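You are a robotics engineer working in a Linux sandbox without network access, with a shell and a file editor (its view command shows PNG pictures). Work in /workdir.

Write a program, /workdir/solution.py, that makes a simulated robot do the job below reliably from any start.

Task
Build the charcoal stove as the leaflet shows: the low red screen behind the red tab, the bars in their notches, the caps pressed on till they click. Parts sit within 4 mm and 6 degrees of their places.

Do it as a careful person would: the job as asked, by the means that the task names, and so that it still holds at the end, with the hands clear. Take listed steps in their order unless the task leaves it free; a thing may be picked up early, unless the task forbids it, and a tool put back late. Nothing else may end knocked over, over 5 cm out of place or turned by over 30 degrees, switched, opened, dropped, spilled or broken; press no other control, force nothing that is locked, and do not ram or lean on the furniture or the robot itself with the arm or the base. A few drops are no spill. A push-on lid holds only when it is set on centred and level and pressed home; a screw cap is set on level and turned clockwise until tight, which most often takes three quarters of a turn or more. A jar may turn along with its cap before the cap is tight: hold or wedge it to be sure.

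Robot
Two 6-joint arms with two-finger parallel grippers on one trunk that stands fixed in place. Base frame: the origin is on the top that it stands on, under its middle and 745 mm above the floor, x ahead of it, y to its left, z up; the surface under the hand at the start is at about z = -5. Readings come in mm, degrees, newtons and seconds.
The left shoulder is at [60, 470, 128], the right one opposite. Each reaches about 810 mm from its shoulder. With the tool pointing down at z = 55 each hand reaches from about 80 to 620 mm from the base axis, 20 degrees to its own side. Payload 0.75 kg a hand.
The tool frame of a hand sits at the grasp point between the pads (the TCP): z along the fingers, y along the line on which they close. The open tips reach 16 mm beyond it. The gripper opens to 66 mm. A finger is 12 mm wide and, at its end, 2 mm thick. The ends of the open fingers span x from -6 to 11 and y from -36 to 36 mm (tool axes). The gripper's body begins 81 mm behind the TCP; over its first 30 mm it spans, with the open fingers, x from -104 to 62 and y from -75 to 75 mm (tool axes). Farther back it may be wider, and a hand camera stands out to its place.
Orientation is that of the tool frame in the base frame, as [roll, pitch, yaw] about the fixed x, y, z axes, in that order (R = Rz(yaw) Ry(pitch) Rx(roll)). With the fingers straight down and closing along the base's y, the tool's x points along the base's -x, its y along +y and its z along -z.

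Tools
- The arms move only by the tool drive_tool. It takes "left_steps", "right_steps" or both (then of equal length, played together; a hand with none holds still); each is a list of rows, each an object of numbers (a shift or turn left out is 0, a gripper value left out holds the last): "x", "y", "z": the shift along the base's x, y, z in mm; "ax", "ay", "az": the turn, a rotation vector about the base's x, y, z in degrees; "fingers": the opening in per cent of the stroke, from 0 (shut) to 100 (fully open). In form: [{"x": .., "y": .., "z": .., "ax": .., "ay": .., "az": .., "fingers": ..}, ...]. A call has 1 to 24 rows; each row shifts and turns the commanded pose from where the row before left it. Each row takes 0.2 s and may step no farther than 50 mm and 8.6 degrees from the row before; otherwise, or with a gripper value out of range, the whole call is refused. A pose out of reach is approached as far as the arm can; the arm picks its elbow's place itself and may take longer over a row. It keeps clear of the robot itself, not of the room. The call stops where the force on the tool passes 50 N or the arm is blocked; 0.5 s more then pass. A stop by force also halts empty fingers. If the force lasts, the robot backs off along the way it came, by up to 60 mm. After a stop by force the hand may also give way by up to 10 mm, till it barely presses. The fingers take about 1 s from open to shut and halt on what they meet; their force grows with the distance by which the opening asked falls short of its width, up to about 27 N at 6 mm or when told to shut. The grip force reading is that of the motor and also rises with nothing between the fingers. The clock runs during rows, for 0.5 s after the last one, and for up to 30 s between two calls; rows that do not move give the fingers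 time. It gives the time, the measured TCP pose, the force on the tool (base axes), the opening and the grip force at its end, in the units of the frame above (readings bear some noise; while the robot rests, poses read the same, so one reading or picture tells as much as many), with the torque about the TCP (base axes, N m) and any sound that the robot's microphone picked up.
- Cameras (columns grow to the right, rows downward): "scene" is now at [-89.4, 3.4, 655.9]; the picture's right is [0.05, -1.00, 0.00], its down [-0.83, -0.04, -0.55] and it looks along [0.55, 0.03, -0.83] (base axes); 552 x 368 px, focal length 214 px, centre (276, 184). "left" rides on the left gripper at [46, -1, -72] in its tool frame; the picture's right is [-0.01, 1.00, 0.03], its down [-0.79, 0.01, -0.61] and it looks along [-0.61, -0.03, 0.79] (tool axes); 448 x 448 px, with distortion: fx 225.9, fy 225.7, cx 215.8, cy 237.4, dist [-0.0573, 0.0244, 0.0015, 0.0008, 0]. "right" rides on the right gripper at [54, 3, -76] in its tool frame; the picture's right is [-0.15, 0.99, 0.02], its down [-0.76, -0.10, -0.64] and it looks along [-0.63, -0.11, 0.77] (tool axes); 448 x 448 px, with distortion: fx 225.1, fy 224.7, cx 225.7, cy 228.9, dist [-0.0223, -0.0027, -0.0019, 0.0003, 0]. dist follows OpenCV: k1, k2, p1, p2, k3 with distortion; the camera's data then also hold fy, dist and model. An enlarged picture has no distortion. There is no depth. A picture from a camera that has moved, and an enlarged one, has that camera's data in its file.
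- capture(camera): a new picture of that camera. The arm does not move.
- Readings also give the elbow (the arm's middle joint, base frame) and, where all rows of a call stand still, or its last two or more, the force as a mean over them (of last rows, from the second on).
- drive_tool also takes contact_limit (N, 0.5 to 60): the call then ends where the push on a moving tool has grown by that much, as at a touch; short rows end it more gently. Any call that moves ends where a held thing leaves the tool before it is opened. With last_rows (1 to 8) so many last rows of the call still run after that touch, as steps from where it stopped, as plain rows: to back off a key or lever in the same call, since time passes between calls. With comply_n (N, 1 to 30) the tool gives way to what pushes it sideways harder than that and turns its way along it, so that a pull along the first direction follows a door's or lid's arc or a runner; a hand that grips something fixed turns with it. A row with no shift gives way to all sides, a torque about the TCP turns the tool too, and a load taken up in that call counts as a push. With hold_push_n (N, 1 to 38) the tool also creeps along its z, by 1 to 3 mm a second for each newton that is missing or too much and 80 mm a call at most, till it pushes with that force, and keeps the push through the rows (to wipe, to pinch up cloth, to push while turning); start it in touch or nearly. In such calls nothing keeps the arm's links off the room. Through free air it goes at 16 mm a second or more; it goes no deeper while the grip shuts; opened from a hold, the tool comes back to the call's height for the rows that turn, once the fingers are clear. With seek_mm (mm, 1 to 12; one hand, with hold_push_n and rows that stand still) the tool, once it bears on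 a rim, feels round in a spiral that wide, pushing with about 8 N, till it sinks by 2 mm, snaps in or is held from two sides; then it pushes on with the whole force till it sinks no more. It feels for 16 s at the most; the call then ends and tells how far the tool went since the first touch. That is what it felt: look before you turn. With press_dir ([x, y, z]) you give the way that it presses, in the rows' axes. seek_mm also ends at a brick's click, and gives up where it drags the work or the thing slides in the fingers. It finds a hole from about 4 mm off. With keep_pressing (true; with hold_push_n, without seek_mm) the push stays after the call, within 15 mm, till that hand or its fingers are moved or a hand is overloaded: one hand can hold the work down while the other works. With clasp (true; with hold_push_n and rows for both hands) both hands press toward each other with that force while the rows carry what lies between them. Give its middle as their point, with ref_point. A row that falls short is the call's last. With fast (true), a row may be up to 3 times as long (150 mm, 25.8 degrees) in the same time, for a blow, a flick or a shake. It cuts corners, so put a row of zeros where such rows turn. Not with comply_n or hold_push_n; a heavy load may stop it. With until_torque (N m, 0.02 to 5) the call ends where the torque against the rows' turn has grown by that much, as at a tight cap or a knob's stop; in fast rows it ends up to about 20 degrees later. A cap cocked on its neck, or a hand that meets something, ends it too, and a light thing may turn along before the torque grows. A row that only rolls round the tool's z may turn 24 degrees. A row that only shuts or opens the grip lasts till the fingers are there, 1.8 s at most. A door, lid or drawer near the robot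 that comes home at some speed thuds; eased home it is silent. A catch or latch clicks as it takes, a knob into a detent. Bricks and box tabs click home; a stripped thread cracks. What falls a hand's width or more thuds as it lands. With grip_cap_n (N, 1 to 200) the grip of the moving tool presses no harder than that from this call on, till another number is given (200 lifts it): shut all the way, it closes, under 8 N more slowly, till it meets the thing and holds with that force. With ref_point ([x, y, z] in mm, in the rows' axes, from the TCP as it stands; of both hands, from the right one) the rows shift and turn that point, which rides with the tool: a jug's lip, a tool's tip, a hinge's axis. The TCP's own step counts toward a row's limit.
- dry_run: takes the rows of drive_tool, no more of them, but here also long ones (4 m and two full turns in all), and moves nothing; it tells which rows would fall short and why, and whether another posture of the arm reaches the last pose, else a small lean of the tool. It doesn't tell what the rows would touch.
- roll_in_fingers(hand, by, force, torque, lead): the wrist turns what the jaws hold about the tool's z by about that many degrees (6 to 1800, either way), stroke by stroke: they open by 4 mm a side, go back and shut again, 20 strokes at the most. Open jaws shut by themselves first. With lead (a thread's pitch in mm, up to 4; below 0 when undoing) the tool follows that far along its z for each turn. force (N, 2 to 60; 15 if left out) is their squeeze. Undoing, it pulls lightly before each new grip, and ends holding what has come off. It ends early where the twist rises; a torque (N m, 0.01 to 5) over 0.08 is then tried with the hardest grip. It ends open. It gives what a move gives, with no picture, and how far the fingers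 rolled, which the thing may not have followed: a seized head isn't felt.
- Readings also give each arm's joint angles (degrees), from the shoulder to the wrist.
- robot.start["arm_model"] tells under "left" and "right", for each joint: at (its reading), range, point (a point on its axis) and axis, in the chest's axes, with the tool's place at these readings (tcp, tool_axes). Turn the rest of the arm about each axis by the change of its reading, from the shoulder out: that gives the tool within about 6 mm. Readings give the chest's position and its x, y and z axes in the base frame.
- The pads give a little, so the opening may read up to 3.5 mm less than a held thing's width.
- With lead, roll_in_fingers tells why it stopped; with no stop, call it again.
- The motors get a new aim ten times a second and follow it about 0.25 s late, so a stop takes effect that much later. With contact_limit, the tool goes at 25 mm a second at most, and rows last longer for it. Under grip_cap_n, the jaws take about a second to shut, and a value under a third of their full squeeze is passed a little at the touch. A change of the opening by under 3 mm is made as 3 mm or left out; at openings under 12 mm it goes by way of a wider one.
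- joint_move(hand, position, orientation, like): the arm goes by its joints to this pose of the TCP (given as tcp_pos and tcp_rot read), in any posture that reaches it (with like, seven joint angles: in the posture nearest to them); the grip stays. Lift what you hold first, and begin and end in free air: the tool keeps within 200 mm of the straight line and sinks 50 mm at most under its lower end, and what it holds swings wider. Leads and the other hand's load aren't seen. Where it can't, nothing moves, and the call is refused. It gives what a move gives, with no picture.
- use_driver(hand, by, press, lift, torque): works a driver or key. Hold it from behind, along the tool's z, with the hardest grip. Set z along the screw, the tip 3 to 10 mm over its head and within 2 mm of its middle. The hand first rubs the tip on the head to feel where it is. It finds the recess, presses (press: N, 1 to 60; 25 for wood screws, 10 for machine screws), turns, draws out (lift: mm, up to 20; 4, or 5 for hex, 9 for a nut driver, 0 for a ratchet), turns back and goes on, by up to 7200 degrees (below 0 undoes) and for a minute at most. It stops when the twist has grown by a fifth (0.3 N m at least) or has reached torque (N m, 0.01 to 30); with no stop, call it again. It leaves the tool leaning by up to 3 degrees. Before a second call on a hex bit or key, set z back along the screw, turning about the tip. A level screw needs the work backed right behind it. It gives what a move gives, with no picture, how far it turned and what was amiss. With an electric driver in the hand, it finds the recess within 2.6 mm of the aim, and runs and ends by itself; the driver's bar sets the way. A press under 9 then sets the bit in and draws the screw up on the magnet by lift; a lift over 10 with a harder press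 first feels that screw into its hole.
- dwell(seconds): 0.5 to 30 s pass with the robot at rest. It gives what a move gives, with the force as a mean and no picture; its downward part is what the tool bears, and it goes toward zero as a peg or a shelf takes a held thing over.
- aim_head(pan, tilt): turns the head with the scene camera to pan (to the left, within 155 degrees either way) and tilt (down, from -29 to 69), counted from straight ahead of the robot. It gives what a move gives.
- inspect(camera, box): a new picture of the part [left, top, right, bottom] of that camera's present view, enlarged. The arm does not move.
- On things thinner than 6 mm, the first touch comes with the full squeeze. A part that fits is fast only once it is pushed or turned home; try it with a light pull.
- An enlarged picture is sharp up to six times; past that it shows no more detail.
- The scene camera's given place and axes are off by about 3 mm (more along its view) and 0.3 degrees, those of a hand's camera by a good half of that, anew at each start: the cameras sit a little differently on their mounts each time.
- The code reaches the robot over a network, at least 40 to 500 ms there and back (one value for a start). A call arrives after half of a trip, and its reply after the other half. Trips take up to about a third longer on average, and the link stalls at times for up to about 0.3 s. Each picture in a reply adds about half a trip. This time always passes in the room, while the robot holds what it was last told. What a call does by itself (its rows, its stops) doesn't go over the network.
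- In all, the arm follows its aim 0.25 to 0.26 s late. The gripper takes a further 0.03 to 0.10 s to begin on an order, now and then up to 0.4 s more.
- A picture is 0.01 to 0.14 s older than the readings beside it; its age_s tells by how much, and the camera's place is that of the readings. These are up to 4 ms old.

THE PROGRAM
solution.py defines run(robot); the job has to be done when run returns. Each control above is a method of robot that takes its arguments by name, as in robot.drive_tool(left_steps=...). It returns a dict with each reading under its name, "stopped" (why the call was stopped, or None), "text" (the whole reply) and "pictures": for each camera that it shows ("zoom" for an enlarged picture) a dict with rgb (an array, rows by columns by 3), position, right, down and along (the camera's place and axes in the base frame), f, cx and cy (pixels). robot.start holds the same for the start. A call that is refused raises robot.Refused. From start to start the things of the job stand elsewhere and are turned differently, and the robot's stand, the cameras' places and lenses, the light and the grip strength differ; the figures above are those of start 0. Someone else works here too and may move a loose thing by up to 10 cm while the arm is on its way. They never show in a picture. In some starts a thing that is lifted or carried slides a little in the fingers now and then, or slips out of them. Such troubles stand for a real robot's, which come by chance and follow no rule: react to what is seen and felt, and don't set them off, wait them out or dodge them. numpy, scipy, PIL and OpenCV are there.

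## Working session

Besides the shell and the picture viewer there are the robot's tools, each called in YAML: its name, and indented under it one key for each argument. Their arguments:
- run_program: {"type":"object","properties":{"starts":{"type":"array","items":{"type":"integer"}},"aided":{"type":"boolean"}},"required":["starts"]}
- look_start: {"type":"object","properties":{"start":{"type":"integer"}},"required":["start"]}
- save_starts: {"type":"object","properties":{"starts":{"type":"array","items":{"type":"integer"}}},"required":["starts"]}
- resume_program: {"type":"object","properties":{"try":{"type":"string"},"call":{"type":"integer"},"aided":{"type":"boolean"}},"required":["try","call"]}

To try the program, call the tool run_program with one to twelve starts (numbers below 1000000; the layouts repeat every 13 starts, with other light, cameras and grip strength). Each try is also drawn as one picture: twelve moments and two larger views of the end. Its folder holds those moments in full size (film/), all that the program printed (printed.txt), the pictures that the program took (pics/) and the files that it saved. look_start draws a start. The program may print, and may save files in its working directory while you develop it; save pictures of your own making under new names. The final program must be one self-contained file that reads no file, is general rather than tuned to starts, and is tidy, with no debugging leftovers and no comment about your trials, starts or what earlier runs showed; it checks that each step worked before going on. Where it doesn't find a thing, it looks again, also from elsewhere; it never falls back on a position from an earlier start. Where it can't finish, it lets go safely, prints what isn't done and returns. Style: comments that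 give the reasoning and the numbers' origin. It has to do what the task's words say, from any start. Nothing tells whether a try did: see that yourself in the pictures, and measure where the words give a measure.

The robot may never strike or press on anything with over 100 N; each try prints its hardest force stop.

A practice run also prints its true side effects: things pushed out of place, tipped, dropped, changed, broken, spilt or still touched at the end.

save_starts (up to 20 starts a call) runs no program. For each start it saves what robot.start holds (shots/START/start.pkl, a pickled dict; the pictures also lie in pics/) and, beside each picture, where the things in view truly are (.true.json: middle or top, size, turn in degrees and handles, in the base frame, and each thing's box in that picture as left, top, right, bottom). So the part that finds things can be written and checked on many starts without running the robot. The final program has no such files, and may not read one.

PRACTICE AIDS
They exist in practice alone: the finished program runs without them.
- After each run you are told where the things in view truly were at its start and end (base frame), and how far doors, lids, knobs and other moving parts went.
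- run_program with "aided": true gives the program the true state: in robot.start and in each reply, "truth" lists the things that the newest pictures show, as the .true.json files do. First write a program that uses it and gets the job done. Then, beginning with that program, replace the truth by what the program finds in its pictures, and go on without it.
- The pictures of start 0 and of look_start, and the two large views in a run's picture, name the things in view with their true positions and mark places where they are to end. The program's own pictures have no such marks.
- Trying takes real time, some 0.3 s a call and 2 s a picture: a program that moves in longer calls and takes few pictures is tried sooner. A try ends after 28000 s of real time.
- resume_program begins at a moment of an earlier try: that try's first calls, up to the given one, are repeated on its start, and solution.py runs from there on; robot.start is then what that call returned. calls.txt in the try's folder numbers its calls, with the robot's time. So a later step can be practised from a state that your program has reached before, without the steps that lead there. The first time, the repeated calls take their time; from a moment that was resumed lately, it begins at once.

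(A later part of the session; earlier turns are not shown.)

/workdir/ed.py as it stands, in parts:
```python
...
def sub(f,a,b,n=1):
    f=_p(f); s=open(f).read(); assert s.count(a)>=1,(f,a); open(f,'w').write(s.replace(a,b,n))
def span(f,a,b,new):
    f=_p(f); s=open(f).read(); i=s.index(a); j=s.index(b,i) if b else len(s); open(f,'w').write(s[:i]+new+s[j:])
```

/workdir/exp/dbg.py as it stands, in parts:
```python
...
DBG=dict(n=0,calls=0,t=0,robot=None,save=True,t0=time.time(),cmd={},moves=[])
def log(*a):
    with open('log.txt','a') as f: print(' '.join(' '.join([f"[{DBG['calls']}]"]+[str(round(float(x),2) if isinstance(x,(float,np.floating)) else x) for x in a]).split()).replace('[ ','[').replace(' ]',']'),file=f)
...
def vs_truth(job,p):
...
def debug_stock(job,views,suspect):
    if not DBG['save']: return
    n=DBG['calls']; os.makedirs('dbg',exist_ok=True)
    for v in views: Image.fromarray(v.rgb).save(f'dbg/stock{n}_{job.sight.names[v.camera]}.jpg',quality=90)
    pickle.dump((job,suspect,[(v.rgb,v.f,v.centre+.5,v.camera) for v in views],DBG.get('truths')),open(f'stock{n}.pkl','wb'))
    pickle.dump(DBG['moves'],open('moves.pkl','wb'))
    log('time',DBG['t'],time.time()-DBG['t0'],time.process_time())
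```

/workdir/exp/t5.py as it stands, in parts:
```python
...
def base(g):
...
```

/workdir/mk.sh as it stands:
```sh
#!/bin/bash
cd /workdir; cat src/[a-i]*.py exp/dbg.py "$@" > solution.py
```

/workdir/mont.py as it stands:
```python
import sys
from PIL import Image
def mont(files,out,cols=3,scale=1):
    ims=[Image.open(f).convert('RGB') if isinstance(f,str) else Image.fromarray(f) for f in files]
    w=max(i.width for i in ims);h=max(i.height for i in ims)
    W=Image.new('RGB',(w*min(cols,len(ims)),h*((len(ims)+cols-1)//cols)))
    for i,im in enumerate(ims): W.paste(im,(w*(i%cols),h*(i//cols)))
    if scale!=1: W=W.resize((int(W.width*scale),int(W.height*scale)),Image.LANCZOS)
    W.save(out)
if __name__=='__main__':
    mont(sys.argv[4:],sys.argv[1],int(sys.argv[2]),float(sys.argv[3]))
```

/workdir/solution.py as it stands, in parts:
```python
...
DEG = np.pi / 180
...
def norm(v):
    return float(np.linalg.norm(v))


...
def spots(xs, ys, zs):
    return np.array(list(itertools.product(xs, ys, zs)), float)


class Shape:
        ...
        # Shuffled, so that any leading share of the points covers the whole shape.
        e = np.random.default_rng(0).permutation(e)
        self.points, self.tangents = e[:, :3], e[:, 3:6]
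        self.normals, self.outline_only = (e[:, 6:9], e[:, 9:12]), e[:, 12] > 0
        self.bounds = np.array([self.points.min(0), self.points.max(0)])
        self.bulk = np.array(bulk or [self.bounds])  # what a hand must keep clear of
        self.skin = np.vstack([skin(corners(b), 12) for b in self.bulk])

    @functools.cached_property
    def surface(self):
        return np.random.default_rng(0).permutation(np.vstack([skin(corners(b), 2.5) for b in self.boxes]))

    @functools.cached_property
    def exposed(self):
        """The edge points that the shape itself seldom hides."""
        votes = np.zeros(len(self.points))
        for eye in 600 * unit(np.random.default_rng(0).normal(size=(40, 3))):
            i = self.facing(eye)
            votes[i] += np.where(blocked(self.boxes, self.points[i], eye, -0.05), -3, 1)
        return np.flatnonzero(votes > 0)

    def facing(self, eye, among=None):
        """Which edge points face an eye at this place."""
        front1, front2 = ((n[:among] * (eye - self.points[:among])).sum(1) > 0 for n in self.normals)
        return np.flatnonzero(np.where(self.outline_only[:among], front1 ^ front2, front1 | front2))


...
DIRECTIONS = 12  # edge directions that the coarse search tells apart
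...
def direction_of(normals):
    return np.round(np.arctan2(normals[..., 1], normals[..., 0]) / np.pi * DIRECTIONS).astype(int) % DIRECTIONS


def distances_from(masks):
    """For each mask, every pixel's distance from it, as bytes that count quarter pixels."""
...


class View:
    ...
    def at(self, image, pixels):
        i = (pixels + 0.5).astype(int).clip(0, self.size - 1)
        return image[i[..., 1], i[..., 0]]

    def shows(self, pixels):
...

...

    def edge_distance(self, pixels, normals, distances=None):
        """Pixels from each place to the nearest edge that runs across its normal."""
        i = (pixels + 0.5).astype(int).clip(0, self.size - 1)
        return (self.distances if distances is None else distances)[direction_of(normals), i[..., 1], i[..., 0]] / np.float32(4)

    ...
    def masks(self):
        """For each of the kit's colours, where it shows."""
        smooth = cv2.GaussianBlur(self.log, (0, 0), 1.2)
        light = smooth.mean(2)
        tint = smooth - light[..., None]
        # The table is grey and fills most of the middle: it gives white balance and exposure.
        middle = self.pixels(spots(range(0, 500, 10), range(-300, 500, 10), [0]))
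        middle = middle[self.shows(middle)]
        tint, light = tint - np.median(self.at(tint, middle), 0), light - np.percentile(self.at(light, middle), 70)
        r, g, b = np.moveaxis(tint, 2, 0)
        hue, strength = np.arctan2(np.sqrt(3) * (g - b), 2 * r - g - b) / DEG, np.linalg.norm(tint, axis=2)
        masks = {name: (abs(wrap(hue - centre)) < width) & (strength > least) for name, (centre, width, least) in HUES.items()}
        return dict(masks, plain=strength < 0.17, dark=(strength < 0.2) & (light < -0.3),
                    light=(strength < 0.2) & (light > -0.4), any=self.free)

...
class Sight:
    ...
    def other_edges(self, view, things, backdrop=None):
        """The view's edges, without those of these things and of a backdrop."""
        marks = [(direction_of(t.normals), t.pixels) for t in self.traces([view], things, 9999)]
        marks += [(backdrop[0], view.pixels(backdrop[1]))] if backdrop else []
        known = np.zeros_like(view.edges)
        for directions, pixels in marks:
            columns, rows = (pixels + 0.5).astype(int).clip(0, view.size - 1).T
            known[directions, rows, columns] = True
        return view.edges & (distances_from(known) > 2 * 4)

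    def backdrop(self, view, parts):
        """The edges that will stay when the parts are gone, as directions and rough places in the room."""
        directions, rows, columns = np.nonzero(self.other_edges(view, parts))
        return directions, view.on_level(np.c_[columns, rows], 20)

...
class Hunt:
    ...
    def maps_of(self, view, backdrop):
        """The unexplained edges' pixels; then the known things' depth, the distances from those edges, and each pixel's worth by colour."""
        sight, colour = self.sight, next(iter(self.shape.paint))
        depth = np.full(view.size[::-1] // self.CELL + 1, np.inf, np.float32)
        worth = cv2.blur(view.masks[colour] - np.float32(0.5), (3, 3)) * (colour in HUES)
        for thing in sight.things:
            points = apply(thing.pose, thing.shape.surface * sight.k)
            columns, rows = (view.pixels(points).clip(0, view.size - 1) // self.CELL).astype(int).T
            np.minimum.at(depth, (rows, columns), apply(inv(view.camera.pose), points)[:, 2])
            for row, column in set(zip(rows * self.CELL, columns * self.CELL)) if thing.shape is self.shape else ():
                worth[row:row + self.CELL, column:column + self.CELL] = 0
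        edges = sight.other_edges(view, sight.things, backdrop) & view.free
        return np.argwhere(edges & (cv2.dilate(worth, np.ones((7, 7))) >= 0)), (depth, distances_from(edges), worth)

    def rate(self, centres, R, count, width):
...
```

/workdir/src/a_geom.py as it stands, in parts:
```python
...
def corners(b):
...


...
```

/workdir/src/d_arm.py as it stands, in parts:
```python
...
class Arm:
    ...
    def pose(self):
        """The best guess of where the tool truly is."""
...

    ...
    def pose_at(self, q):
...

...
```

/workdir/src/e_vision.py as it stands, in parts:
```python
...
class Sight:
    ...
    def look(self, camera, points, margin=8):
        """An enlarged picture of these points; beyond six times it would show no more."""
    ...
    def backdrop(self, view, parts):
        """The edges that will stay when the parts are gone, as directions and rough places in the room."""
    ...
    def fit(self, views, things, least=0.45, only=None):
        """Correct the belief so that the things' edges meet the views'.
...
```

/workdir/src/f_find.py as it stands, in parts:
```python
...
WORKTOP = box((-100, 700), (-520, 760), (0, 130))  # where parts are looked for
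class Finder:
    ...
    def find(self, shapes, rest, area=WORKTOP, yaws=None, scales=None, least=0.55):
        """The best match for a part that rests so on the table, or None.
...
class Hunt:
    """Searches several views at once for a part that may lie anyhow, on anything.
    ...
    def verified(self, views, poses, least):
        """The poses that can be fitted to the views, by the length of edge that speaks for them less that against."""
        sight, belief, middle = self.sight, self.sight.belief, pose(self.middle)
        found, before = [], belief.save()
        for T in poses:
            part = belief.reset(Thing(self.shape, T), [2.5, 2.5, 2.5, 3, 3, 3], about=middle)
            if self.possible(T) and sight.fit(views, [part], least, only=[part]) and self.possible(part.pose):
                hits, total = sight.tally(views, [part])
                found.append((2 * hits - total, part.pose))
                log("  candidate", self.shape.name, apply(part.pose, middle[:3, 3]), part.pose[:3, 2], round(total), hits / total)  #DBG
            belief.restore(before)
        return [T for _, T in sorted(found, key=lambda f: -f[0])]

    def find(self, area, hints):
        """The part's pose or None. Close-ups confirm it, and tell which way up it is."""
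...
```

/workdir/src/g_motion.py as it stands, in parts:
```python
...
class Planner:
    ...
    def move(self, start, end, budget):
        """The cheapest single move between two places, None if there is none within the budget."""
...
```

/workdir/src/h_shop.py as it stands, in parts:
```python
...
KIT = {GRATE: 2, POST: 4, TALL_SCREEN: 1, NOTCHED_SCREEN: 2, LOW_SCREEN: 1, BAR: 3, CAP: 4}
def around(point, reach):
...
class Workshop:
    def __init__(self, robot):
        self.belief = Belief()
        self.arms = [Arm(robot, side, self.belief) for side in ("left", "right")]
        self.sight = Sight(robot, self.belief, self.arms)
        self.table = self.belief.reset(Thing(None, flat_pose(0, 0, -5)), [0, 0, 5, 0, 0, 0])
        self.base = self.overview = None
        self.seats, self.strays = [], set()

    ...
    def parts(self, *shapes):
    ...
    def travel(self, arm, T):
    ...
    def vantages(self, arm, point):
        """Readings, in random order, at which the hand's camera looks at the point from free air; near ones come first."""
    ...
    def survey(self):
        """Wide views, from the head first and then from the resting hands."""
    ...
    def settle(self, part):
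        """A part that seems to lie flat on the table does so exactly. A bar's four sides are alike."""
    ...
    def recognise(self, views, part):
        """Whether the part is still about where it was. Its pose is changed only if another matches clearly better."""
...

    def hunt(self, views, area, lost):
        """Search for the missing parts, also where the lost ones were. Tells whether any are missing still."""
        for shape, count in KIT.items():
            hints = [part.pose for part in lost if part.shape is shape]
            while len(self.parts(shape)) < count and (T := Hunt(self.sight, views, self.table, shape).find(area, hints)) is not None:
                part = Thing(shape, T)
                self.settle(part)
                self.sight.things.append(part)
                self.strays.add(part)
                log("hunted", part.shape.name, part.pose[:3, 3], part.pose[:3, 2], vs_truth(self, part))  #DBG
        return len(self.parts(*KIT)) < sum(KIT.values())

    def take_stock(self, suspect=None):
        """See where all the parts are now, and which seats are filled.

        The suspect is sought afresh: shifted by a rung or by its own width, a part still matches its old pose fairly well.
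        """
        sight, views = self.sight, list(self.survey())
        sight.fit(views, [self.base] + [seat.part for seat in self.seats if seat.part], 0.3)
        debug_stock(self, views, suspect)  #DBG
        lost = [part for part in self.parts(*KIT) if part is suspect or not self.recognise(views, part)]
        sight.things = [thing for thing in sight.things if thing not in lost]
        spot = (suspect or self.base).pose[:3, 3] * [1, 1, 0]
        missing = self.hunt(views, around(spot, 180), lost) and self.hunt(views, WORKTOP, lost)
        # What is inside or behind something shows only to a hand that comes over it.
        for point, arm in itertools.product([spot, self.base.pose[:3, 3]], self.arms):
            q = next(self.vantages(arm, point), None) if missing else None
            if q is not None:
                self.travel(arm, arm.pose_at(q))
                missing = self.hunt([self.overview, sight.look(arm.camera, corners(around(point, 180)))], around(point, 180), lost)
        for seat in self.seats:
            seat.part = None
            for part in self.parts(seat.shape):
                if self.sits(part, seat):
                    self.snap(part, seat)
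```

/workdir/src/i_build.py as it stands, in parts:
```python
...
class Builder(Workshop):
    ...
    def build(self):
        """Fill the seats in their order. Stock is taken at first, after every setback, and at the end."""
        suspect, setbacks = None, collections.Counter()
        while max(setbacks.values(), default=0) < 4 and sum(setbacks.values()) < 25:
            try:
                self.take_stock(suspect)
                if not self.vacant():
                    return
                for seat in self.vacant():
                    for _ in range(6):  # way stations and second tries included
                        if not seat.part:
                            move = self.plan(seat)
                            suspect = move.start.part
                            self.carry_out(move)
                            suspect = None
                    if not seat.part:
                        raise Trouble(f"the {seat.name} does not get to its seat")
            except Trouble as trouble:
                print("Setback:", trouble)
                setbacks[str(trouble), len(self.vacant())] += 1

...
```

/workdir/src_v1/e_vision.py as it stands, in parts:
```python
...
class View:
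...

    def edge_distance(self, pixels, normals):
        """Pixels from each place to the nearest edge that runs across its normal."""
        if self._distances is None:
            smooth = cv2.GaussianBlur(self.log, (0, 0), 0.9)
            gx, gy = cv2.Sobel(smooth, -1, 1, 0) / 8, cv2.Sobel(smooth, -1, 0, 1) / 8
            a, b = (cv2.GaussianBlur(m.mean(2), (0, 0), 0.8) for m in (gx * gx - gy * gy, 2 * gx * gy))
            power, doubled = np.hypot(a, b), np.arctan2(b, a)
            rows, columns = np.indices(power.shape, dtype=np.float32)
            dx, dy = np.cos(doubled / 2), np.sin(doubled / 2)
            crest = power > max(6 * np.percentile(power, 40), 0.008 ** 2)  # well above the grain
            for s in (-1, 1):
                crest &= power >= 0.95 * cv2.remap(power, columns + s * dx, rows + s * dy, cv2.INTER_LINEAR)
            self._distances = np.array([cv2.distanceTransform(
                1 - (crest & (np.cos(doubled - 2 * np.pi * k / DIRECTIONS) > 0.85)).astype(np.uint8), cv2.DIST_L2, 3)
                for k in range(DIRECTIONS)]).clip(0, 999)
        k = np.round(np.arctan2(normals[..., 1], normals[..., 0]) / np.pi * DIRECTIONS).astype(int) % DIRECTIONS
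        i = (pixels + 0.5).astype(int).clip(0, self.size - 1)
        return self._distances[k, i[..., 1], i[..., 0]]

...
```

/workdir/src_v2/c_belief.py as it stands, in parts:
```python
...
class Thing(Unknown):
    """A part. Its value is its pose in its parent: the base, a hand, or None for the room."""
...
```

```bash
cd /workdir && cat src/g_motion.py exp/dbg.py exp/ld.py exp/hunt_test.py
```

```text
# ----------------------------------------------------------------------------
# Planning: clear ways and workable grasps
# ----------------------------------------------------------------------------
# The head's pole with its foot, and the arms' turrets with theirs.
ROBOT_BULK = np.array([box((-130, 25), (-25, 25), (0, 700)), box((-60, 58), (-58, 58), (0, 40))]
                      + [box((-150, 60 + r), (y - r, y + r), (0, z)) for y in (-470, 470) for r, z in ((65, 170), (95, 25))])
HAND_BULK = np.array([box((-25, 25), (-60, 60), (-81, TIP)), box((-104, 70), (-75, 75), (-240, -62))])
CLUTTER = 50.0  # the rack and the trays of food are not modelled; they are lower than this


class Room:
    """What one arm has to keep clear of."""

    def __init__(self, sight, table, arm, without=None):
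        self.arm, self.k, self.floor = arm, sight.k, table.pose[2, 3]
        self.solids = [(inv(t.pose), t.shape.bulk * sight.k) for t in sight.things if t not in (without, arm.load)]
        self.solids += [(inv(other.pose_at(other.parked)), HAND_BULK) for other in sight.arms if other is not arm]
        self.solids.append((pose(), ROBOT_BULK))

    def gap(self, points):
        gap = 40.0
        for to_local, boxes in self.solids:
            local, reach = apply(to_local, points), max(gap, 0)
            near = ((local > boxes[:, 0].min(0) - reach) & (local < boxes[:, 1].max(0) + reach)).all(1)
            if near.any():
                gap = min(gap, box_distance(boxes, local[near]).min())
        return gap

    def gaps(self, q, opening):
        """Clearance of the fingers with their load, of the rest of the arm, and the height of the former."""
        arm = self.arm
        T, joints = arm.pose_at(q), arm.chain(q)[1]
        tips = both_fingers(FINGER_SKIN, opening)
        if arm.load:
            tips.append(apply(arm.load.value, arm.load.shape.skin * self.k))
        tips, palm = apply(T, np.vstack(tips)), apply(T, PALM_SKIN)
        forearm = np.linspace(joints[2], joints[3], 15)[:, None] + spots([-25, 25], [-25, 25], [-30])
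        body = np.vstack([palm, forearm.reshape(-1, 3)])
        return self.gap(tips), min(self.gap(body), body[:, 2].min() - self.floor - 25), tips[:, 2].min() - self.floor

    def risk(self, T, opening):
        """The cost of working at this pose: 0 in free air, infinite where the hand cannot be."""
        q = self.arm.solve(T, spare=4)
        if q is None:
            return np.inf
        tips, body, height = self.gaps(q, opening)
        return (max(0, 30 - body) / 18) ** 2 if tips > 0.5 and body > 5 and height > 0.5 else np.inf

    def margins(self, q):
        return np.array(self.gaps(q, self.arm.opening)) - [0, 8, CLUTTER]

    def route(self, goal):
        """Readings, a row apart, on a clear way to the goal's."""
        arm, start = self.arm, self.arm.q
        ends = [(q, self.margins(q)) for q in (start, goal)]

        def distance(a, b):  # roughly what the hand covers, in mm
            return norm((a - b) * [7, 7, 6, 3.5, 4, 3])

        def leg(a, b, step):
            return list(np.linspace(a, b, int(distance(a, b) / step) + 2)[1:])

        def clear(q, wanted):  # from the ends, the margins grow to what is wanted over 170 mm, the height faster
            growth = np.array([wanted / 170, wanted / 170, 0.3])
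            needed = np.min([margins - 3 + distance(q, end) * growth for end, margins in ends], axis=0)
            return (self.margins(q) > np.minimum(needed, wanted)).all()

        def raised(q, lift):
            T = shifted(arm.pose_at(q), lift)
            inward = unit((arm.shoulder - T[:3, 3]) * [1, 1, 0]) * lift[2]
            lifts = (arm.solve(shifted(T, pull * inward), 3) for pull in (0, 0.5, -0.5, 1, -1, 2))
            return next((lifted for lifted in lifts if lifted is not None), q)

        def detours():
            yield []
            for a, b in sorted(itertools.product((30, 80, 150, 220), repeat=2), key=sum):
                yield [raised(start, a * Z), raised(goal, b * Z)]
            for _ in range(80):
                a, b = (raised(q, np.r_[random.normal(0, 0.35, 2), 1] * random.uniform(30, 220)) for q in (start, goal))
                yield [a, b]
                drawn_in = random.uniform([20, -40, 75, 0, 75], [80, -10, 105, 0, 105])  # high up near its own shoulder
                yield [a, np.r_[drawn_in, (a[5] + b[5]) / 2], b]

        random = np.random.default_rng(0)
        for wanted in (25, 15, 6):
            for detour in detours():
                legs = list(zip([start] + detour, detour + [goal]))
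                if all(clear(q, wanted) for step in (999, 14) for a, b in legs for q in leg(a, b, step)):
                    # The arm cuts corners by about half a row, so rows are short near the ends and in tight ways.
                    path = [start]
                    for q in (q for a, b in legs for q in leg(a, b, 2)):
                        if distance(q, path[-1]) > min([1.8 * wanted] + [8 + 0.35 * distance(q, end) for end, _ in ends]):
                            path.append(q)
                    log("ROUTE", wanted, len(detour), len(path)) if wanted < 25 or len(detour) > 2 else 0  #DBG
                    return path[1:] + [goal]
        log("NOWAY", ends, arm.load and arm.load.shape.name)  #DBG
        raise Trouble(f"the {arm.side} hand finds no clear way")


class Grasp:
    """A way to hold a part: a point in it, how far the tips bite past that, and the tool's tilt about the closing line.

    A tilt below zero has the camera on the lower side. The fingers open by slack beyond the part's width.
    """

    def __init__(self, width, slack, along, height, bite, tilt, cost):
        self.width, self.slack, self.bite, self.tilt, self.cost = width, slack, bite, tilt, cost
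        self.point = np.array([along, 0, height])

    def tool(self, spin, k):
        """The tool's pose in the part's frame, with the hand turned round the part by spin."""
        return pose(R=turn(Z * spin)) @ pose(self.point * k, DOWN @ turn(Y * self.tilt)) @ pose((self.bite - TIP) * Z)


@functools.cache
def grasps(shape):
    """Each grasp has a shallower variant for where the fingertips lack room."""
    return [Grasp(width, slack, x, z, bite - less, tilt, cost + less)
            for width, slack, x, z, bite, tilt, cost in deep_grasps(shape) for less in (0, 2.5)]


def deep_grasps(shape):
    """Tilting lengthens the arm's reach and rights what has fallen over, but makes pushing less straight."""
    tilts = [0] + [s * t for t in (12, 22, 30, 38, 46) for s in (-1, 1)]
    if shape is POST:  # held low, it does not pivot so easily in the fingers
        return [(20, 18, 0, z, 5, t, (t / 25) ** 2 + (t > 0) + (z - 70) / 40) for z in (70, 95) for t in tilts + [-58, 58, -75, -90]]
    if shape is CAP:
        return [(26, slack, 0, 8, 5 - 2.5 * abs(np.sin(2 * t * DEG)), t, min(t / 25, 3, key=abs) ** 2 + (t > 0) + (16 - slack) / 8)
                for t in tilts + [-58, -90, -122, -135, 135, -150, 180] for slack in (16, 9)]
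    if shape is GRATE:
        return [(12, 20, 0, 29, 6, t, (t / 30) ** 2) for t in tilts]
    if shape is BAR:
        return [(12, 14, x, 6 + abs(t) / 20, 5, t, (t / 30) ** 2 + abs(x) / 5) for t in tilts for x in (0, -20, 20)]
    return [(2, 18, x, shape.bounds[1, 2] - depth, 5, t, ((t - 8) / 25) ** 2 + abs(x) / 3 + (22 - depth) / 14)
            for t in tilts for x in (0, -20, 20) for depth in (22, 11)]


class Hold:
    """A grasp at one place: the tool's pose in the part's frame, and the same drawn back clear of it."""

    def __init__(self, grasp, tool, back, cost):
        self.grasp, self.tool, self.back, self.cost = grasp, tool, back, cost


def strain(arm, T):
    """The cost of the posture for a pose.

    A straight elbow or wrist and a twisted forearm make small moves coarse. At
    full stretch the joints' friction alone reads as a force near the robot's limit.
    """
    q = arm.solve(T, spare=4)
    if q is None or q[2] < 38 or arm.outreach(q) > 590:
        return np.inf
    excess = [(arm.outreach(q) - 490) / 45, (62 - q[2]) / 16, (35 - q[4]) / 15, abs(q[3]) / 80, (abs(q[5]) - 90) / 120]
    return norm(np.maximum(excess, 0)) ** 2


def best_hold(room, shape, grasp, T, lift):
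    """How the room's arm can best hold a part at pose T and lift it so far, or None."""
    arm, k, best = room.arm, room.k, None
    if box_distance(shape.bulk * k, apply(grasp.tool(0, k), PALM_SKIN)).min() < 6:
        return None
    tools = [grasp.tool(spin, k) for spin in np.arange(0, 360, max(20, 360 / shape.symmetry))]
    options = [(max(strain(arm, shifted(T @ tool, Z * h)) for h in (0, lift)), tool) for tool in tools]
    opening = grasp.width * k + grasp.slack
    for cost, tool in sorted(options, key=lambda option: option[0]):
        grip = T @ tool
        rise = apply(T, shape.skin * k)[:, 2].max() - apply(grip, TIP * Z)[2] + 22
        for way in (-grip[:3, 2], Z) if grip[2, 2] < -0.4 else ():
            back, risk = shifted(grip, way * rise / way[2]), 0
            for P in [between(grip, back, t) for t in (0, 0.33, 0.67, 1)] + [shifted(grip, Z * h) for h in np.arange(lift, 5, -20)]:
                if cost + risk >= (best.cost if best else np.inf):
                    break
                risk = max(risk, room.risk(P, opening), strain(arm, P) - cost)
            if cost + risk < (best.cost if best else np.inf):
                best = Hold(grasp, tool, inv(T) @ back, cost + risk)
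    return best


class Place(Thing):
    """Where a part is or may be put. Entry is how far above it the part first meets what guides it."""

    def __init__(self, name, shape, T, parent, entry, part=None):
        super().__init__(shape, T, parent)
        self.name, self.entry, self.part = name, entry, part


Move = collections.namedtuple("Move", "cost arm start start_hold end end_hold")


class Planner:
    """Chooses part, hand and grasp, and any way stations where the part changes hands or grasps."""

    DETOUR = 3.0  # a stop on the way is worth about as much as a grasp tilted by 45 degrees

    def __init__(self, shape, arms, room_for, mishaps):
        self.shape, self.arms, self.room_for, self.mishaps = shape, arms, functools.cache(room_for), mishaps
        self.grasps = sorted(grasps(shape), key=lambda grasp: grasp.cost)
        self.holds = {}

    def hold(self, arm, grasp, place):
        if (arm, grasp, place) not in self.holds:
            self.holds[arm, grasp, place] = best_hold(self.room_for(arm, place.part), self.shape, grasp, place.pose, place.entry + 20)
        return self.holds[arm, grasp, place]

    def move(self, start, end, budget):
        """The cheapest single move between two places, None if there is none within the budget."""
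        best = None
        for grasp, arm in itertools.product(self.grasps, self.arms):
            cost = grasp.cost + self.mishaps[arm, grasp]
            there = cost < budget and self.hold(arm, grasp, end)
            here = there and cost + there.cost < budget and self.hold(arm, grasp, start)
            if here and cost + there.cost + here.cost < budget:
                budget = cost + there.cost + here.cost
                best = Move(budget, arm, start, here, end, there)
        return best

    def first_move(self, starts, stations, seat):
        """The first move of the cheapest chain from any start to the seat, sought backward from the seat."""
        best, budget, frontier, stations = None, 100.0, {seat: 0.0}, list(stations)
        while frontier:
            place = min(frontier, key=frontier.get)
            spent = frontier.pop(place)
            for start in starts:
                move = self.move(start, place, budget - spent)
                if move:
                    best, budget = move, spent + move.cost
            stations = [station for station in stations if station is not place]
            for station in stations:
                move = self.move(station, place, min(budget, frontier.get(station, budget)) - spent - self.DETOUR)
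                if move:
                    frontier[station] = spent + self.DETOUR + move.cost
        return best


import os, pickle, json, time, sys, types
from PIL import Image
np.set_printoptions(precision=1,suppress=True,linewidth=220)
DBG=dict(n=0,calls=0,t=0,robot=None,save=True,t0=time.time(),cmd={},moves=[])
def log(*a):
    with open('log.txt','a') as f: print(' '.join(' '.join([f"[{DBG['calls']}]"]+[str(round(float(x),2) if isinstance(x,(float,np.floating)) else x) for x in a]).split()).replace('[ ','[').replace(' ]',']'),file=f)
def overlay(sight,view,things,scale=1):
    im=cv2.resize(view.rgb,None,fx=scale,fy=scale,interpolation=cv2.INTER_CUBIC) if scale!=1 else view.rgb.copy()
    im=(255*(im/255.)**.7).astype(np.uint8)
    if scale==1: im[~view.free&(cv2.dilate(view.free.astype(np.uint8),np.ones((3,3)))>0)]=(0,120,255)
    for t in sight.traces([view],things,600):
        o,s=view.edges_across(t.pixels,t.normals,4)
        ok=((s*(abs(o)<np.clip(.4*t.zoom,1.1,2.5)[:,None])).max(1)>.2)&(view.edge_distance(t.pixels,t.normals)<3.5)
        for p,g,z in zip(((t.pixels+.5)*scale).astype(int),ok,t.zoom):
            r=2 if z>3 else 1
            im[p[1]:p[1]+r,p[0]:p[0]+r]=(0,255,0) if g else (255,0,255)
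    return im
def debug_fit(sight,views,things,quality,z,ok):
    if views[0].rgb.shape[0]>500 or not DBG['save']: return
    DBG['n']+=1; os.makedirs('dbg',exist_ok=True)
    ims=[overlay(sight,v,things) for v in views]
    im=np.hstack([np.pad(i,((0,448-i.shape[0]),(0,0),(0,0))) for i in ims])
    cv2.putText(im,f"{DBG['n']} c{DBG['calls']} {things[0].shape.name} {quality:.2f} {'ok' if ok else 'FAIL'}",(4,14),0,.5,(255,255,0),1)
    Image.fromarray(im).save(f"dbg/{DBG['n']:03d}.jpg",quality=92,subsampling=0)
    log(f"   fit#{DBG['n']}",'+'.join(t.shape.name for t in things),'+'.join(sight.names[v.camera] for v in views),f"q={quality:.2f} zz={z@z:.1f}",'' if ok else 'FAIL')
class Spy:
    def __init__(s,robot):
        for nm in ('<run_path>',):
            m=types.ModuleType(nm); m.__dict__.update(globals()); sys.modules[nm]=m
        if DBG.get('record',True): pickle.dump(('start',{},robot.start),open('record.pkl','wb'))
        DBG['robot']=robot; s.start=robot.start; DBG['truth']=robot.start.get('truth')
    @property
    def Refused(s): return DBG['robot'].Refused
    def __getattr__(s,name):
        if name.startswith('__'): raise AttributeError(name)
        def f(**k):
            r=getattr(DBG['robot'],name)(**k); DBG['calls']+=1
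            if DBG.get('record',True): pickle.dump((name,k,r),open('record.pkl','ab'))
            if r.get('truth'): DBG['truth']=r['truth']; DBG['truths']=(DBG.get('truths',[])+[r['truth']])[-30:]
            DBG['t']=r.get('time_s',DBG['t'])
            if r.get('stopped'): log('STOP',DBG['t'],r['stopped'])
            extra=r.get('text','').split('head pan, tilt')[-1].split('\n')[1:]
            if name=='drive_tool' and extra and not r.get('stopped'): log('TEXT',extra)
            if name=='drive_tool': DBG['moves'].append((DBG['calls'],k,{a:b for a,b in r.items() if a not in('pictures','truth')}))
            return r
        return f
def checkpoint(job,name,**extra):
    pickle.dump((job,DBG['calls'],DBG['n'],extra),open(f'state_{name}.pkl','wb')); log('CHECKPOINT',name)
    pickle.dump(DBG['moves'],open('moves.pkl','wb'))
def restore(robot,path):
    Spy(robot); job,DBG['calls'],DBG['n'],extra=pickle.load(open(path,'rb'))
    by={s.name:s for s in (BASE,BOARD,GRATE,POST,CAP,BAR,*SCREENS)}
    for t in list(job.belief.index)+job.seats+[e for e in extra.values() if isinstance(e,Thing)]:
        if getattr(t,'shape',None): t.shape=by.get(t.shape.name,t.shape)
    return job,extra
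def vs_truth(job,p):
    tr=DBG.get('truth')
    if not tr: return ''
    tr=tr['things'] if isinstance(tr,dict) else tr
    b=np.array([p.shape.bulk[:,0].min(0),p.shape.bulk[:,1].max(0)])
    c=apply(p.pose,b.mean(0)*job.k); l=[t for t in tr if t['name'].endswith(p.shape.name)]
    if not l: return ''
    t=min(l,key=lambda t:norm(c-t['centre']))
    return f"est-true {c-t['centre']} yaw {wrap(yaw_of(p.pose)-t['yaw'],90):.1f} tilt {angle(p.pose[:3,2],Z):.1f}/{t.get('tilt')}"
class Replay:
    Refused=RuntimeError
    def __init__(s,path,skip=0):
        s.f=open(path,'rb'); s.start=pickle.load(s.f)[2]; DBG['record']=False
        for _ in range(skip): pickle.load(s.f)
    def __getattr__(s,name):
        def f(**k):
            n,_,r=pickle.load(s.f); assert n==name,(n,name); return r
        return f
def debug_move(arm,T0,path,touching):
    G=arm.pose_at(path[-1]); T=arm.pose
    log(f"      mv {arm.side[0]}{touching if isinstance(touching,str) else 'T' if touching else ''} n={len(path)}",(G[:3,3]-T0[:3,3]).round(1),'err',(T[:3,3]-G[:3,3]).round(1),rotvec(T[:3,:3]@G[:3,:3].T).round(1),'F',np.round(arm.reading[arm.side+'_force']),'w',arm.opening)

_print=print
def print(*a,**k):
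    if 'file' not in k: log('PRINT',*a)
    _print(*a,**k)
def debug_stock(job,views,suspect):
    if not DBG['save']: return
    n=DBG['calls']; os.makedirs('dbg',exist_ok=True)
    for v in views: Image.fromarray(v.rgb).save(f'dbg/stock{n}_{job.sight.names[v.camera]}.jpg',quality=90)
    pickle.dump((job,suspect,[(v.rgb,v.f,v.centre+.5,v.camera) for v in views],DBG.get('truths')),open(f'stock{n}.pkl','wb'))
    pickle.dump(DBG['moves'],open('moves.pkl','wb'))
    log('time',DBG['t'],time.time()-DBG['t0'],time.process_time())
import sys,types,pickle
def load_src(path):
    src=open(path).read()
    m=types.ModuleType('<run_path>'); sys.modules['<run_path>']=m; m.__dict__['__name__']='<run_path>'
    exec(compile(src,path,'exec'),m.__dict__)
    m.DBG['save']=False; m.DBG['record']=False
    m.log=lambda *a: m._print(*a)
    return m
def relink(m,job):
    by={s.name:s for s in (m.BASE,m.BOARD,m.GRATE,m.POST,m.CAP,m.BAR,*m.SCREENS)}
    for t in list(job.belief.index)+job.seats:
        if getattr(t,'shape',None): t.shape=by.get(t.shape.name,t.shape)
def stock(m,path):
    job,suspect,vs,truths=pickle.load(open(path,'rb')); relink(m,job)
    views=[m.View(*v,job.arms) for v in vs]
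    return job,suspect,views,truths
from ld import *
import time,glob,resource,os
m=load_src('/workdir/solution.py'); globals().update({k:v for k,v in m.__dict__.items() if not k.startswith('__')}); print=m._print
m.log=lambda *a: None
rng=np.random.default_rng(1)
for s in sys.argv[1:]:
    fs=sorted(glob.glob(f'/workdir/runs/024_start{s}/stock*.pkl'),key=lambda f:(len(f),f))
    job,suspect,views,truths=stock(m,fs[0]); bd=[job.sight.backdrop(v,job.parts(*KIT)) for v in views]
    job,suspect,views,truths=stock(m,fs[1]); out=[]
    job.sight.fit(views,[job.base],0.3)
    bd={v.camera:b for v,b in zip(views,bd)} if not os.environ.get('NOBD') else {}
    for shape in (None,CAP,POST,BAR,GRATE,SCREENS[int(s)%3]):
        if shape is None and suspect is None: continue
        p=suspect if shape is None else (ps:=job.parts(shape))[rng.integers(len(ps))]; shape=p.shape; job.sight.things.remove(p)
        t=time.time(); h=Hunt(job.sight,views,job.table,shape,bd); mid=shape.bounds.mean(0)*job.k; t1=time.time()-t
        P=h.poses(around(p.pose[:3,3]+np.r_[rng.uniform(-60,60,2),0],180)); V=h.verified(views,P,0.5)
        d=lambda T:norm(apply(T,mid)-apply(p.pose,mid))
        if p is suspect and V: p.value,p.parent=V[0],None; m.DBG['truth']=[x for tr in truths for x in tr]; out.append(vs_truth(job,p))
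        wrong=[sc for sc,T in zip(h.scores,P) if d(T)>25]
        out.append(f"{shape.name[:5]} {next((i for i,T in enumerate(P) if d(T)<10),None)}/{next((i for i,T in enumerate(V) if d(T)<10),None)}/{len(V)} d{d(V[0]) if V else -1:.0f} {h.scores[0]:.2f}v{max(wrong,default=0):.2f} {time.time()-t:.0f}s")
        job.sight.things.append(p)
    print(s,' | '.join(out),round(t1,1),resource.getrusage(resource.RUSAGE_SELF).ru_maxrss//1000,flush=True)
```

```bash
cd /workdir && grep -n "cap" runs/024_start16/log.txt | head -20; ls runs | tail -15; df -h . | tail -1; free -m
```

```text
60:[87] stock cap [413. -145.6 5.8] 245 0.97 0.0 est-true [-1. -2.6 0.5] yaw -39.0 tilt 0.0/0
61:[87] stock cap [443.9 -291.2 5.8] 260 0.95 0.0 est-true [26.9 -61.2 0.5] yaw -36.0 tilt 0.0/0
62:[87] stock cap [415. -231.9 5.9] 257 0.95 0.0 est-true [-2. -1.9 0.6] yaw -36.0 tilt 0.0/0
63:[87] stock cap [412.1 -78.7 5.8] 241 0.95 0.0 est-true [-0.9 -2.7 0.5] yaw 43.0 tilt 0.0/0
519:[594] plan back left cap -> way station right [444. -291. 5.] 2 [0 0 8] 0 0.02
522:[599] fit#148 cap right q=0.99 zz=3.7
530:[609] fit#150 cap scene+left+right q=0.97 zz=0.3
534:[613] fit#152 cap scene+left+right q=0.97 zz=0.9
538:[619] fit#153 cap scene+left+right q=0.99 zz=0.6
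540:[619] plan back left cap -> back left cap left [149. 0. -5.] 0 [0 0 8] 0 0.0
543:[627] fit#154 cap left q=0.97 zz=0.6
551:[637] fit#156 cap scene+left+right q=1.00 zz=0.3
556:[642] fit#158 cap scene+left+right q=0.99 zz=0.5
562:[648] fit#160 cap scene+left+right q=0.97 zz=0.5
570:[657] fit#161 cap scene+left+right q=0.94 zz=5.2
572:[657] plan back right cap -> back right cap right [412. -79. 5.] 2 [0 0 8] -30 4.43
575:[663] fit#162 cap right q=0.93 zz=1.1
583:[672] fit#164 cap scene+left+right q=0.78 zz=0.2
591:[680] fit#166 cap scene+left+right q=0.73 zz=0.4
603:[693] fit#167 cap scene+left+right q=0.91 zz=2.0
023_start0
023_start2
023_start5
024_start14
024_start15
024_start16
024_start17
024_start18
024_start19
024_start20
024_start21
024_start22
024_start23
024_start24
024_start25
/dev/vda        252G   22G   61G  27% /
               total        used        free      shared  buff/cache   available
Mem:            3983         331        2824          13        1061        3652
Swap:              0           0           0
```

```bash
cd /workdir && python3 mont.py /tmp/a.png 1 1.0 runs/024_start16/dbg/153.jpg runs/024_start16/dbg/161.jpg
```

```text
(no output)
```

View /tmp/a.png

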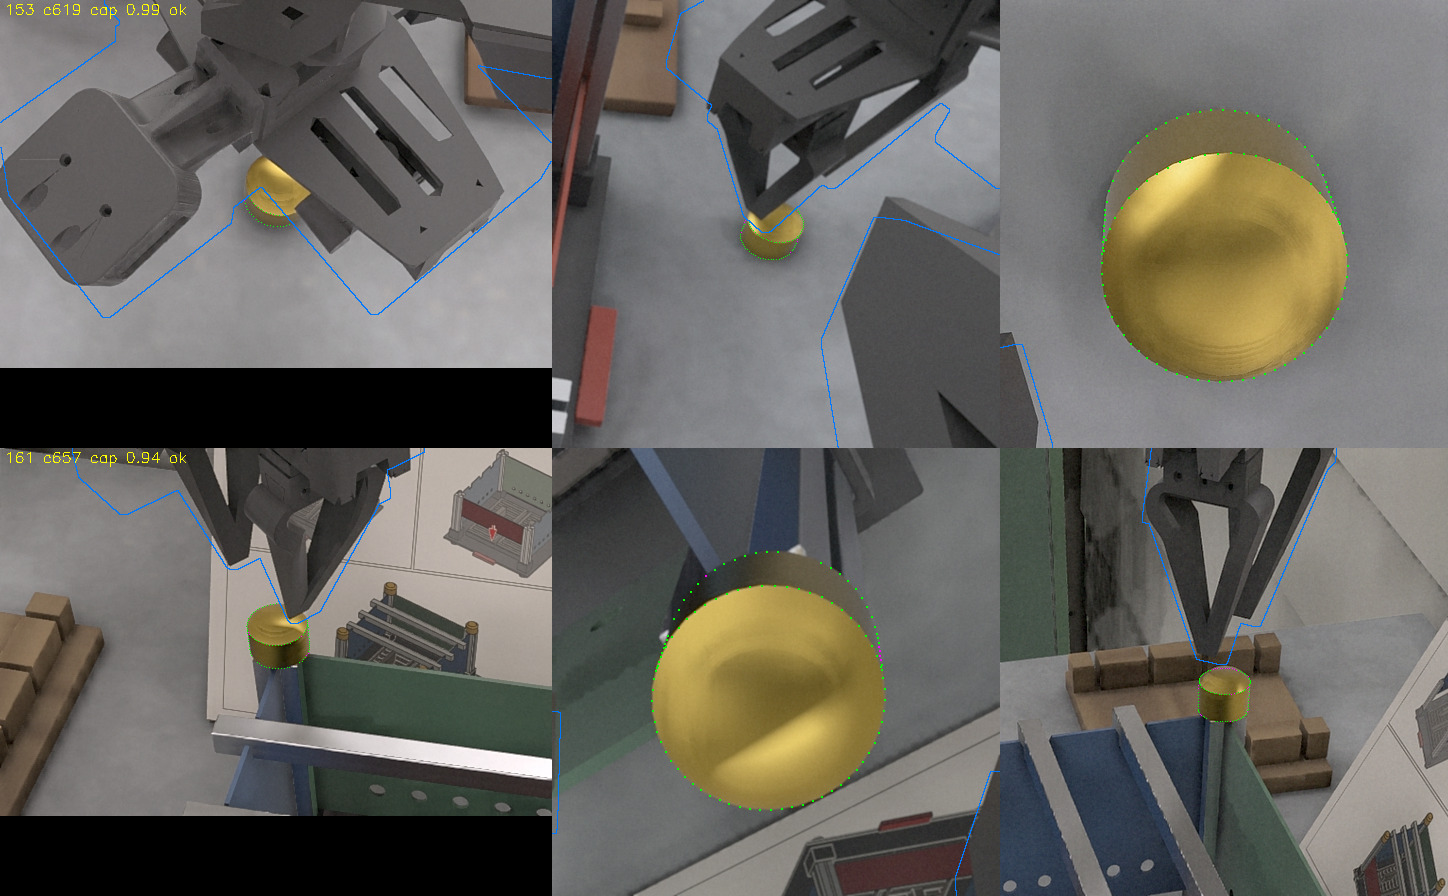

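```bash
cd /workdir && cat ed.py && cat > /tmp/e1.py <<'EOF'
from ed import *
span('h_shop','    def hunt(self, views, area, lost):','        for seat in self.seats:\n            seat.part = None','''    def hunt(self, views, area, hints, backdrops):
        """Search for the missing parts, also at the hints' poses. Tells whether any are missing still."""
        for shape, count in KIT.items():
            poses = [hint.pose for hint in hints if hint.shape is shape]
            while len(self.parts(shape)) < count and (T := Hunt(self.sight, views, self.table, shape, backdrops).find(area, poses)) is not None:
                part = Thing(shape, T)
                self.settle(part)
                self.sight.things.append(part)
                self.strays.add(part)
                log("hunted", part.shape.name, part.pose[:3, 3], part.pose[:3, 2], vs_truth(self, part))  #DBG
        return len(self.parts(*KIT)) < sum(KIT.values())

    def take_stock(self, origin=None):
        """See where all the parts are now, and which seats are filled.

        The part that was to be taken from the origin is sought afresh: shifted by
        a rung or by its own width, a part still matches its old pose fairly well.
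        """
        sight, views = self.sight, list(self.survey())
        sight.fit(views, [self.base] + [seat.part for seat in self.seats if seat.part], 0.3)
        debug_stock(self, views, origin and origin.part)  #DBG
        lost = [origin.part, origin] if origin else []
        lost += [part for part in self.parts(*KIT) if part not in lost and not self.recognise(views, part)]
        sight.things = [thing for thing in sight.things if thing not in lost]
        spot = (lost + [self.base])[0].pose[:3, 3] * [1, 1, 0]
        searches = [(around(spot, 180), self.backdrops), (WORKTOP, self.backdrops), (around(spot, 180), {})]
        missing = all(self.hunt(views, area, lost, backdrops) for area, backdrops in searches)
        if not missing and not self.backdrops:
            self.backdrops = {view.camera: sight.backdrop(view, self.parts(*KIT)) for view in views}
        # What is inside or behind something shows only to a hand that comes over it.
        for point, arm in itertools.product([spot, self.base.pose[:3, 3]], self.arms):
            q = next(self.vantages(arm, point), None) if missing else None
            if q is not None:
                self.travel(arm, arm.pose_at(q))
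                views = [self.overview, sight.look(arm.camera, corners(around(point, 180)))]
                missing = self.hunt(views, around(point, 180), lost, {sight.head: self.backdrops.get(sight.head)})
''')
sub('h_shop','self.seats, self.strays = [], set()','self.seats, self.strays, self.backdrops = [], set(), {}')
sub('i_build','suspect, setbacks = None, collections.Counter()','origin, setbacks = None, collections.Counter()')
sub('i_build','self.take_stock(suspect)','self.take_stock(origin)')
sub('i_build','suspect = move.start.part','origin = move.start')
sub('i_build','                            suspect = None','                            origin = None')
sub('f_find','found.append((2 * hits - total, part.pose))','found.append((2 * hits - total * (1 - 0.04 * part.pose[2, 2]), part.pose))  # in doubt it is upright')
EOF
PYTHONPATH=. python3 /tmp/e1.py && sed -n 215,270p src/h_shop.py
```

```text
def _p(f): return f if '/' in f or f.endswith('.py') else f'/workdir/src/{f}.py'
def sub(f,a,b,n=1):
    f=_p(f); s=open(f).read(); assert s.count(a)>=1,(f,a); open(f,'w').write(s.replace(a,b,n))
def span(f,a,b,new):
    f=_p(f); s=open(f).read(); i=s.index(a); j=s.index(b,i) if b else len(s); open(f,'w').write(s[:i]+new+s[j:])
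        saved = self.belief.save()
        self.unsettle(part)
        moved = self.sight.fit(views, [part], max(0.75, hits / total + 0.05), only=[part])
        if not moved:
            self.belief.restore(saved)
        log("stock", part.shape.name, part.pose[:3, 3], round(total), hits / total, moved, vs_truth(self, part))  #DBG
        return moved or hits > 0.45 * total

    def hunt(self, views, area, hints, backdrops):
        """Search for the missing parts, also at the hints' poses. Tells whether any are missing still."""
        for shape, count in KIT.items():
            poses = [hint.pose for hint in hints if hint.shape is shape]
            while len(self.parts(shape)) < count and (T := Hunt(self.sight, views, self.table, shape, backdrops).find(area, poses)) is not None:
                part = Thing(shape, T)
                self.settle(part)
                self.sight.things.append(part)
                self.strays.add(part)
                log("hunted", part.shape.name, part.pose[:3, 3], part.pose[:3, 2], vs_truth(self, part))  #DBG
        return len(self.parts(*KIT)) < sum(KIT.values())

    def take_stock(self, origin=None):
        """See where all the parts are now, and which seats are filled.

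        The part that was to be taken from the origin is sought afresh: shifted by
        a rung or by its own width, a part still matches its old pose fairly well.
        """
        sight, views = self.sight, list(self.survey())
        sight.fit(views, [self.base] + [seat.part for seat in self.seats if seat.part], 0.3)
        debug_stock(self, views, origin and origin.part)  #DBG
        lost = [origin.part, origin] if origin else []
        lost += [part for part in self.parts(*KIT) if part not in lost and not self.recognise(views, part)]
        sight.things = [thing for thing in sight.things if thing not in lost]
        spot = (lost + [self.base])[0].pose[:3, 3] * [1, 1, 0]
        searches = [(around(spot, 180), self.backdrops), (WORKTOP, self.backdrops), (around(spot, 180), {})]
        missing = all(self.hunt(views, area, lost, backdrops) for area, backdrops in searches)
        if not missing and not self.backdrops:
            self.backdrops = {view.camera: sight.backdrop(view, self.parts(*KIT)) for view in views}
        # What is inside or behind something shows only to a hand that comes over it.
        for point, arm in itertools.product([spot, self.base.pose[:3, 3]], self.arms):
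            q = next(self.vantages(arm, point), None) if missing else None
            if q is not None:
                self.travel(arm, arm.pose_at(q))
                views = [self.overview, sight.look(arm.camera, corners(around(point, 180)))]
                missing = self.hunt(views, around(point, 180), lost, {sight.head: self.backdrops.get(sight.head)})
        for seat in self.seats:
            seat.part = None
            for part in self.parts(seat.shape):
                if self.sits(part, seat):
                    self.snap(part, seat)
```

```bash
cd /workdir && cat > /tmp/e3.py <<'EOF'
from ed import *
span('e_vision','''    @functools.cached_property
    def edges(self):''','''    def edge_distance(''','''    @functools.cached_property
    def distances(self):
        """For each direction, the distances from the edges that run across it."""
        a = b = 0
        for channel in cv2.split(cv2.GaussianBlur(self.log, (0, 0), 0.9)):
            gx, gy = cv2.Sobel(channel, -1, 1, 0) / 8, cv2.Sobel(channel, -1, 0, 1) / 8
            a, b = a + gx * gx - gy * gy, b + 2 * gx * gy
        a, b = (cv2.GaussianBlur(m / 3, (0, 0), 0.8) for m in (a, b))
        power, doubled = np.hypot(a, b), np.arctan2(b, a)
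        rows, columns = np.indices(power.shape, np.float32, sparse=True)
        gx, gy = np.cos(doubled / 2), np.sin(doubled / 2)
        crest = power > max(6 * np.percentile(power, 40), 0.008 ** 2)  # well above the grain
        for s in (-1, 1):
            crest &= power >= 0.95 * cv2.remap(power, columns + s * gx, rows + s * gy, cv2.INTER_LINEAR)
        return distances_from(crest & (np.cos(doubled - 2 * np.pi * k / DIRECTIONS) > 0.85) for k in range(DIRECTIONS))

''')
span('e_vision','    def edge_distance(','    @functools.cached_property\n    def masks','''    def edge_distance(self, pixels, normals):
        """Pixels from each place to the nearest edge that runs across its normal."""
        i = (pixels + 0.5).astype(int).clip(0, self.size - 1)
        return self.distances[direction_of(normals), i[..., 1], i[..., 0]] / np.float32(4)

''')
span('e_vision','        smooth = cv2.GaussianBlur(self.log, (0, 0), 1.2)','        masks = {name','''        tint = cv2.GaussianBlur(self.log, (0, 0), 1.2)
        light = tint.mean(2)
        tint -= light[..., None]
        # The table is grey and fills most of the middle: it gives white balance and exposure.
        middle = self.pixels(spots(range(0, 500, 10), range(-300, 500, 10), [0]))
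        middle = middle[self.shows(middle)]
        tint -= np.median(self.at(tint, middle), 0)
        light -= np.percentile(self.at(light, middle), 70)
        r, g, b = np.moveaxis(tint, 2, 0)
        hue, strength = np.arctan2(3 ** 0.5 * (g - b), 2 * r - g - b) / DEG, np.sqrt(r * r + g * g + b * b)
''')
span('e_vision','        known = np.zeros_like(view.edges)','    def backdrop(','''        edges = view.distances == 0
        for (directions, pixels), beside in itertools.product(marks, spots(range(-2, 3), range(-2, 3), [0])[:, :2]):
            if norm(beside) <= 2:
                columns, rows = (pixels + beside + 0.5).astype(int).clip(0, view.size - 1).T
                edges[directions, rows, columns] = False
        return edges

''')
sub('f_find','''        edges = sight.other_edges(view, sight.things, backdrop) & view.free
''','''        edges = sight.other_edges(view, sight.things, backdrop)
        edges &= view.free
''')
EOF
PYTHONPATH=. python3 /tmp/e3.py && ./mk.sh && grep -n "\.edges\b" solution.py; cd exp; OMP_NUM_THREADS=1 python3 mem2.py; MALLOC_MMAP_THRESHOLD_=1000000 OMP_NUM_THREADS=1 python3 mem2.py
```

```text
(99, 94)
(301, 301) [array([1677, 1118]), array([1010, 1010]), array([954, 954])]
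Sight other_edges (301, 301) (393, 394) 0.4
Sight backdrop (301, 301) (393, 394) 0.4
Sight other_edges (393, 394) (408, 408) 0.2
Sight backdrop (393, 394) (408, 408) 0.2
(408, 408)
Hunt maps_of (408, 408) (477, 477) 0.7
Hunt maps_of (477, 477) (492, 492) 0.3
Sight search (494, 495) (500, 500) 0.0
Sight fit (494, 495) (500, 500) 0.1
cap (500, 500)
Sight other_edges (502, 502) (534, 534) 0.2
Hunt maps_of (500, 500) (555, 555) 0.4
Hunt maps_of (555, 555) (565, 566) 0.2
grate (565, 566)
Hunt maps_of (565, 566) (587, 588) 0.4
tall screen (587, 588)
(99, 90)
(299, 290) [array([1677, 1118]), array([1010, 1010]), array([954, 954])]
Sight other_edges (299, 290) (389, 336) 0.3
Sight backdrop (299, 290) (389, 330) 0.4
Sight other_edges (389, 350) (395, 371) 0.2
Sight backdrop (389, 350) (395, 368) 0.3
(395, 368)
Hunt maps_of (395, 368) (463, 419) 0.7
Hunt maps_of (467, 443) (485, 464) 0.4
cap (489, 472)
Sight other_edges (489, 479) (521, 501) 0.2
Hunt maps_of (489, 472) (545, 501) 0.4
grate (549, 472)
tall screen (550, 472)
```

```bash
cd /workdir && cat >> exp/dbg.py <<'EOF'
import ctypes; ctypes.CDLL('libc.so.6').mallopt(-3,2000000)
EOF
./mk.sh && (nohup sh -c 'for i in $(seq 1 500); do echo $(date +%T) $(free -m | awk "/Mem/{print \$3}") $(ps aux | awk "\$6>80000" | wc -l); sleep 5; done' > /tmp/mem.log 2>&1 &) ; python3 -c "import ast;ast.parse(open('solution.py').read())"
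```

```text
(no output)
```

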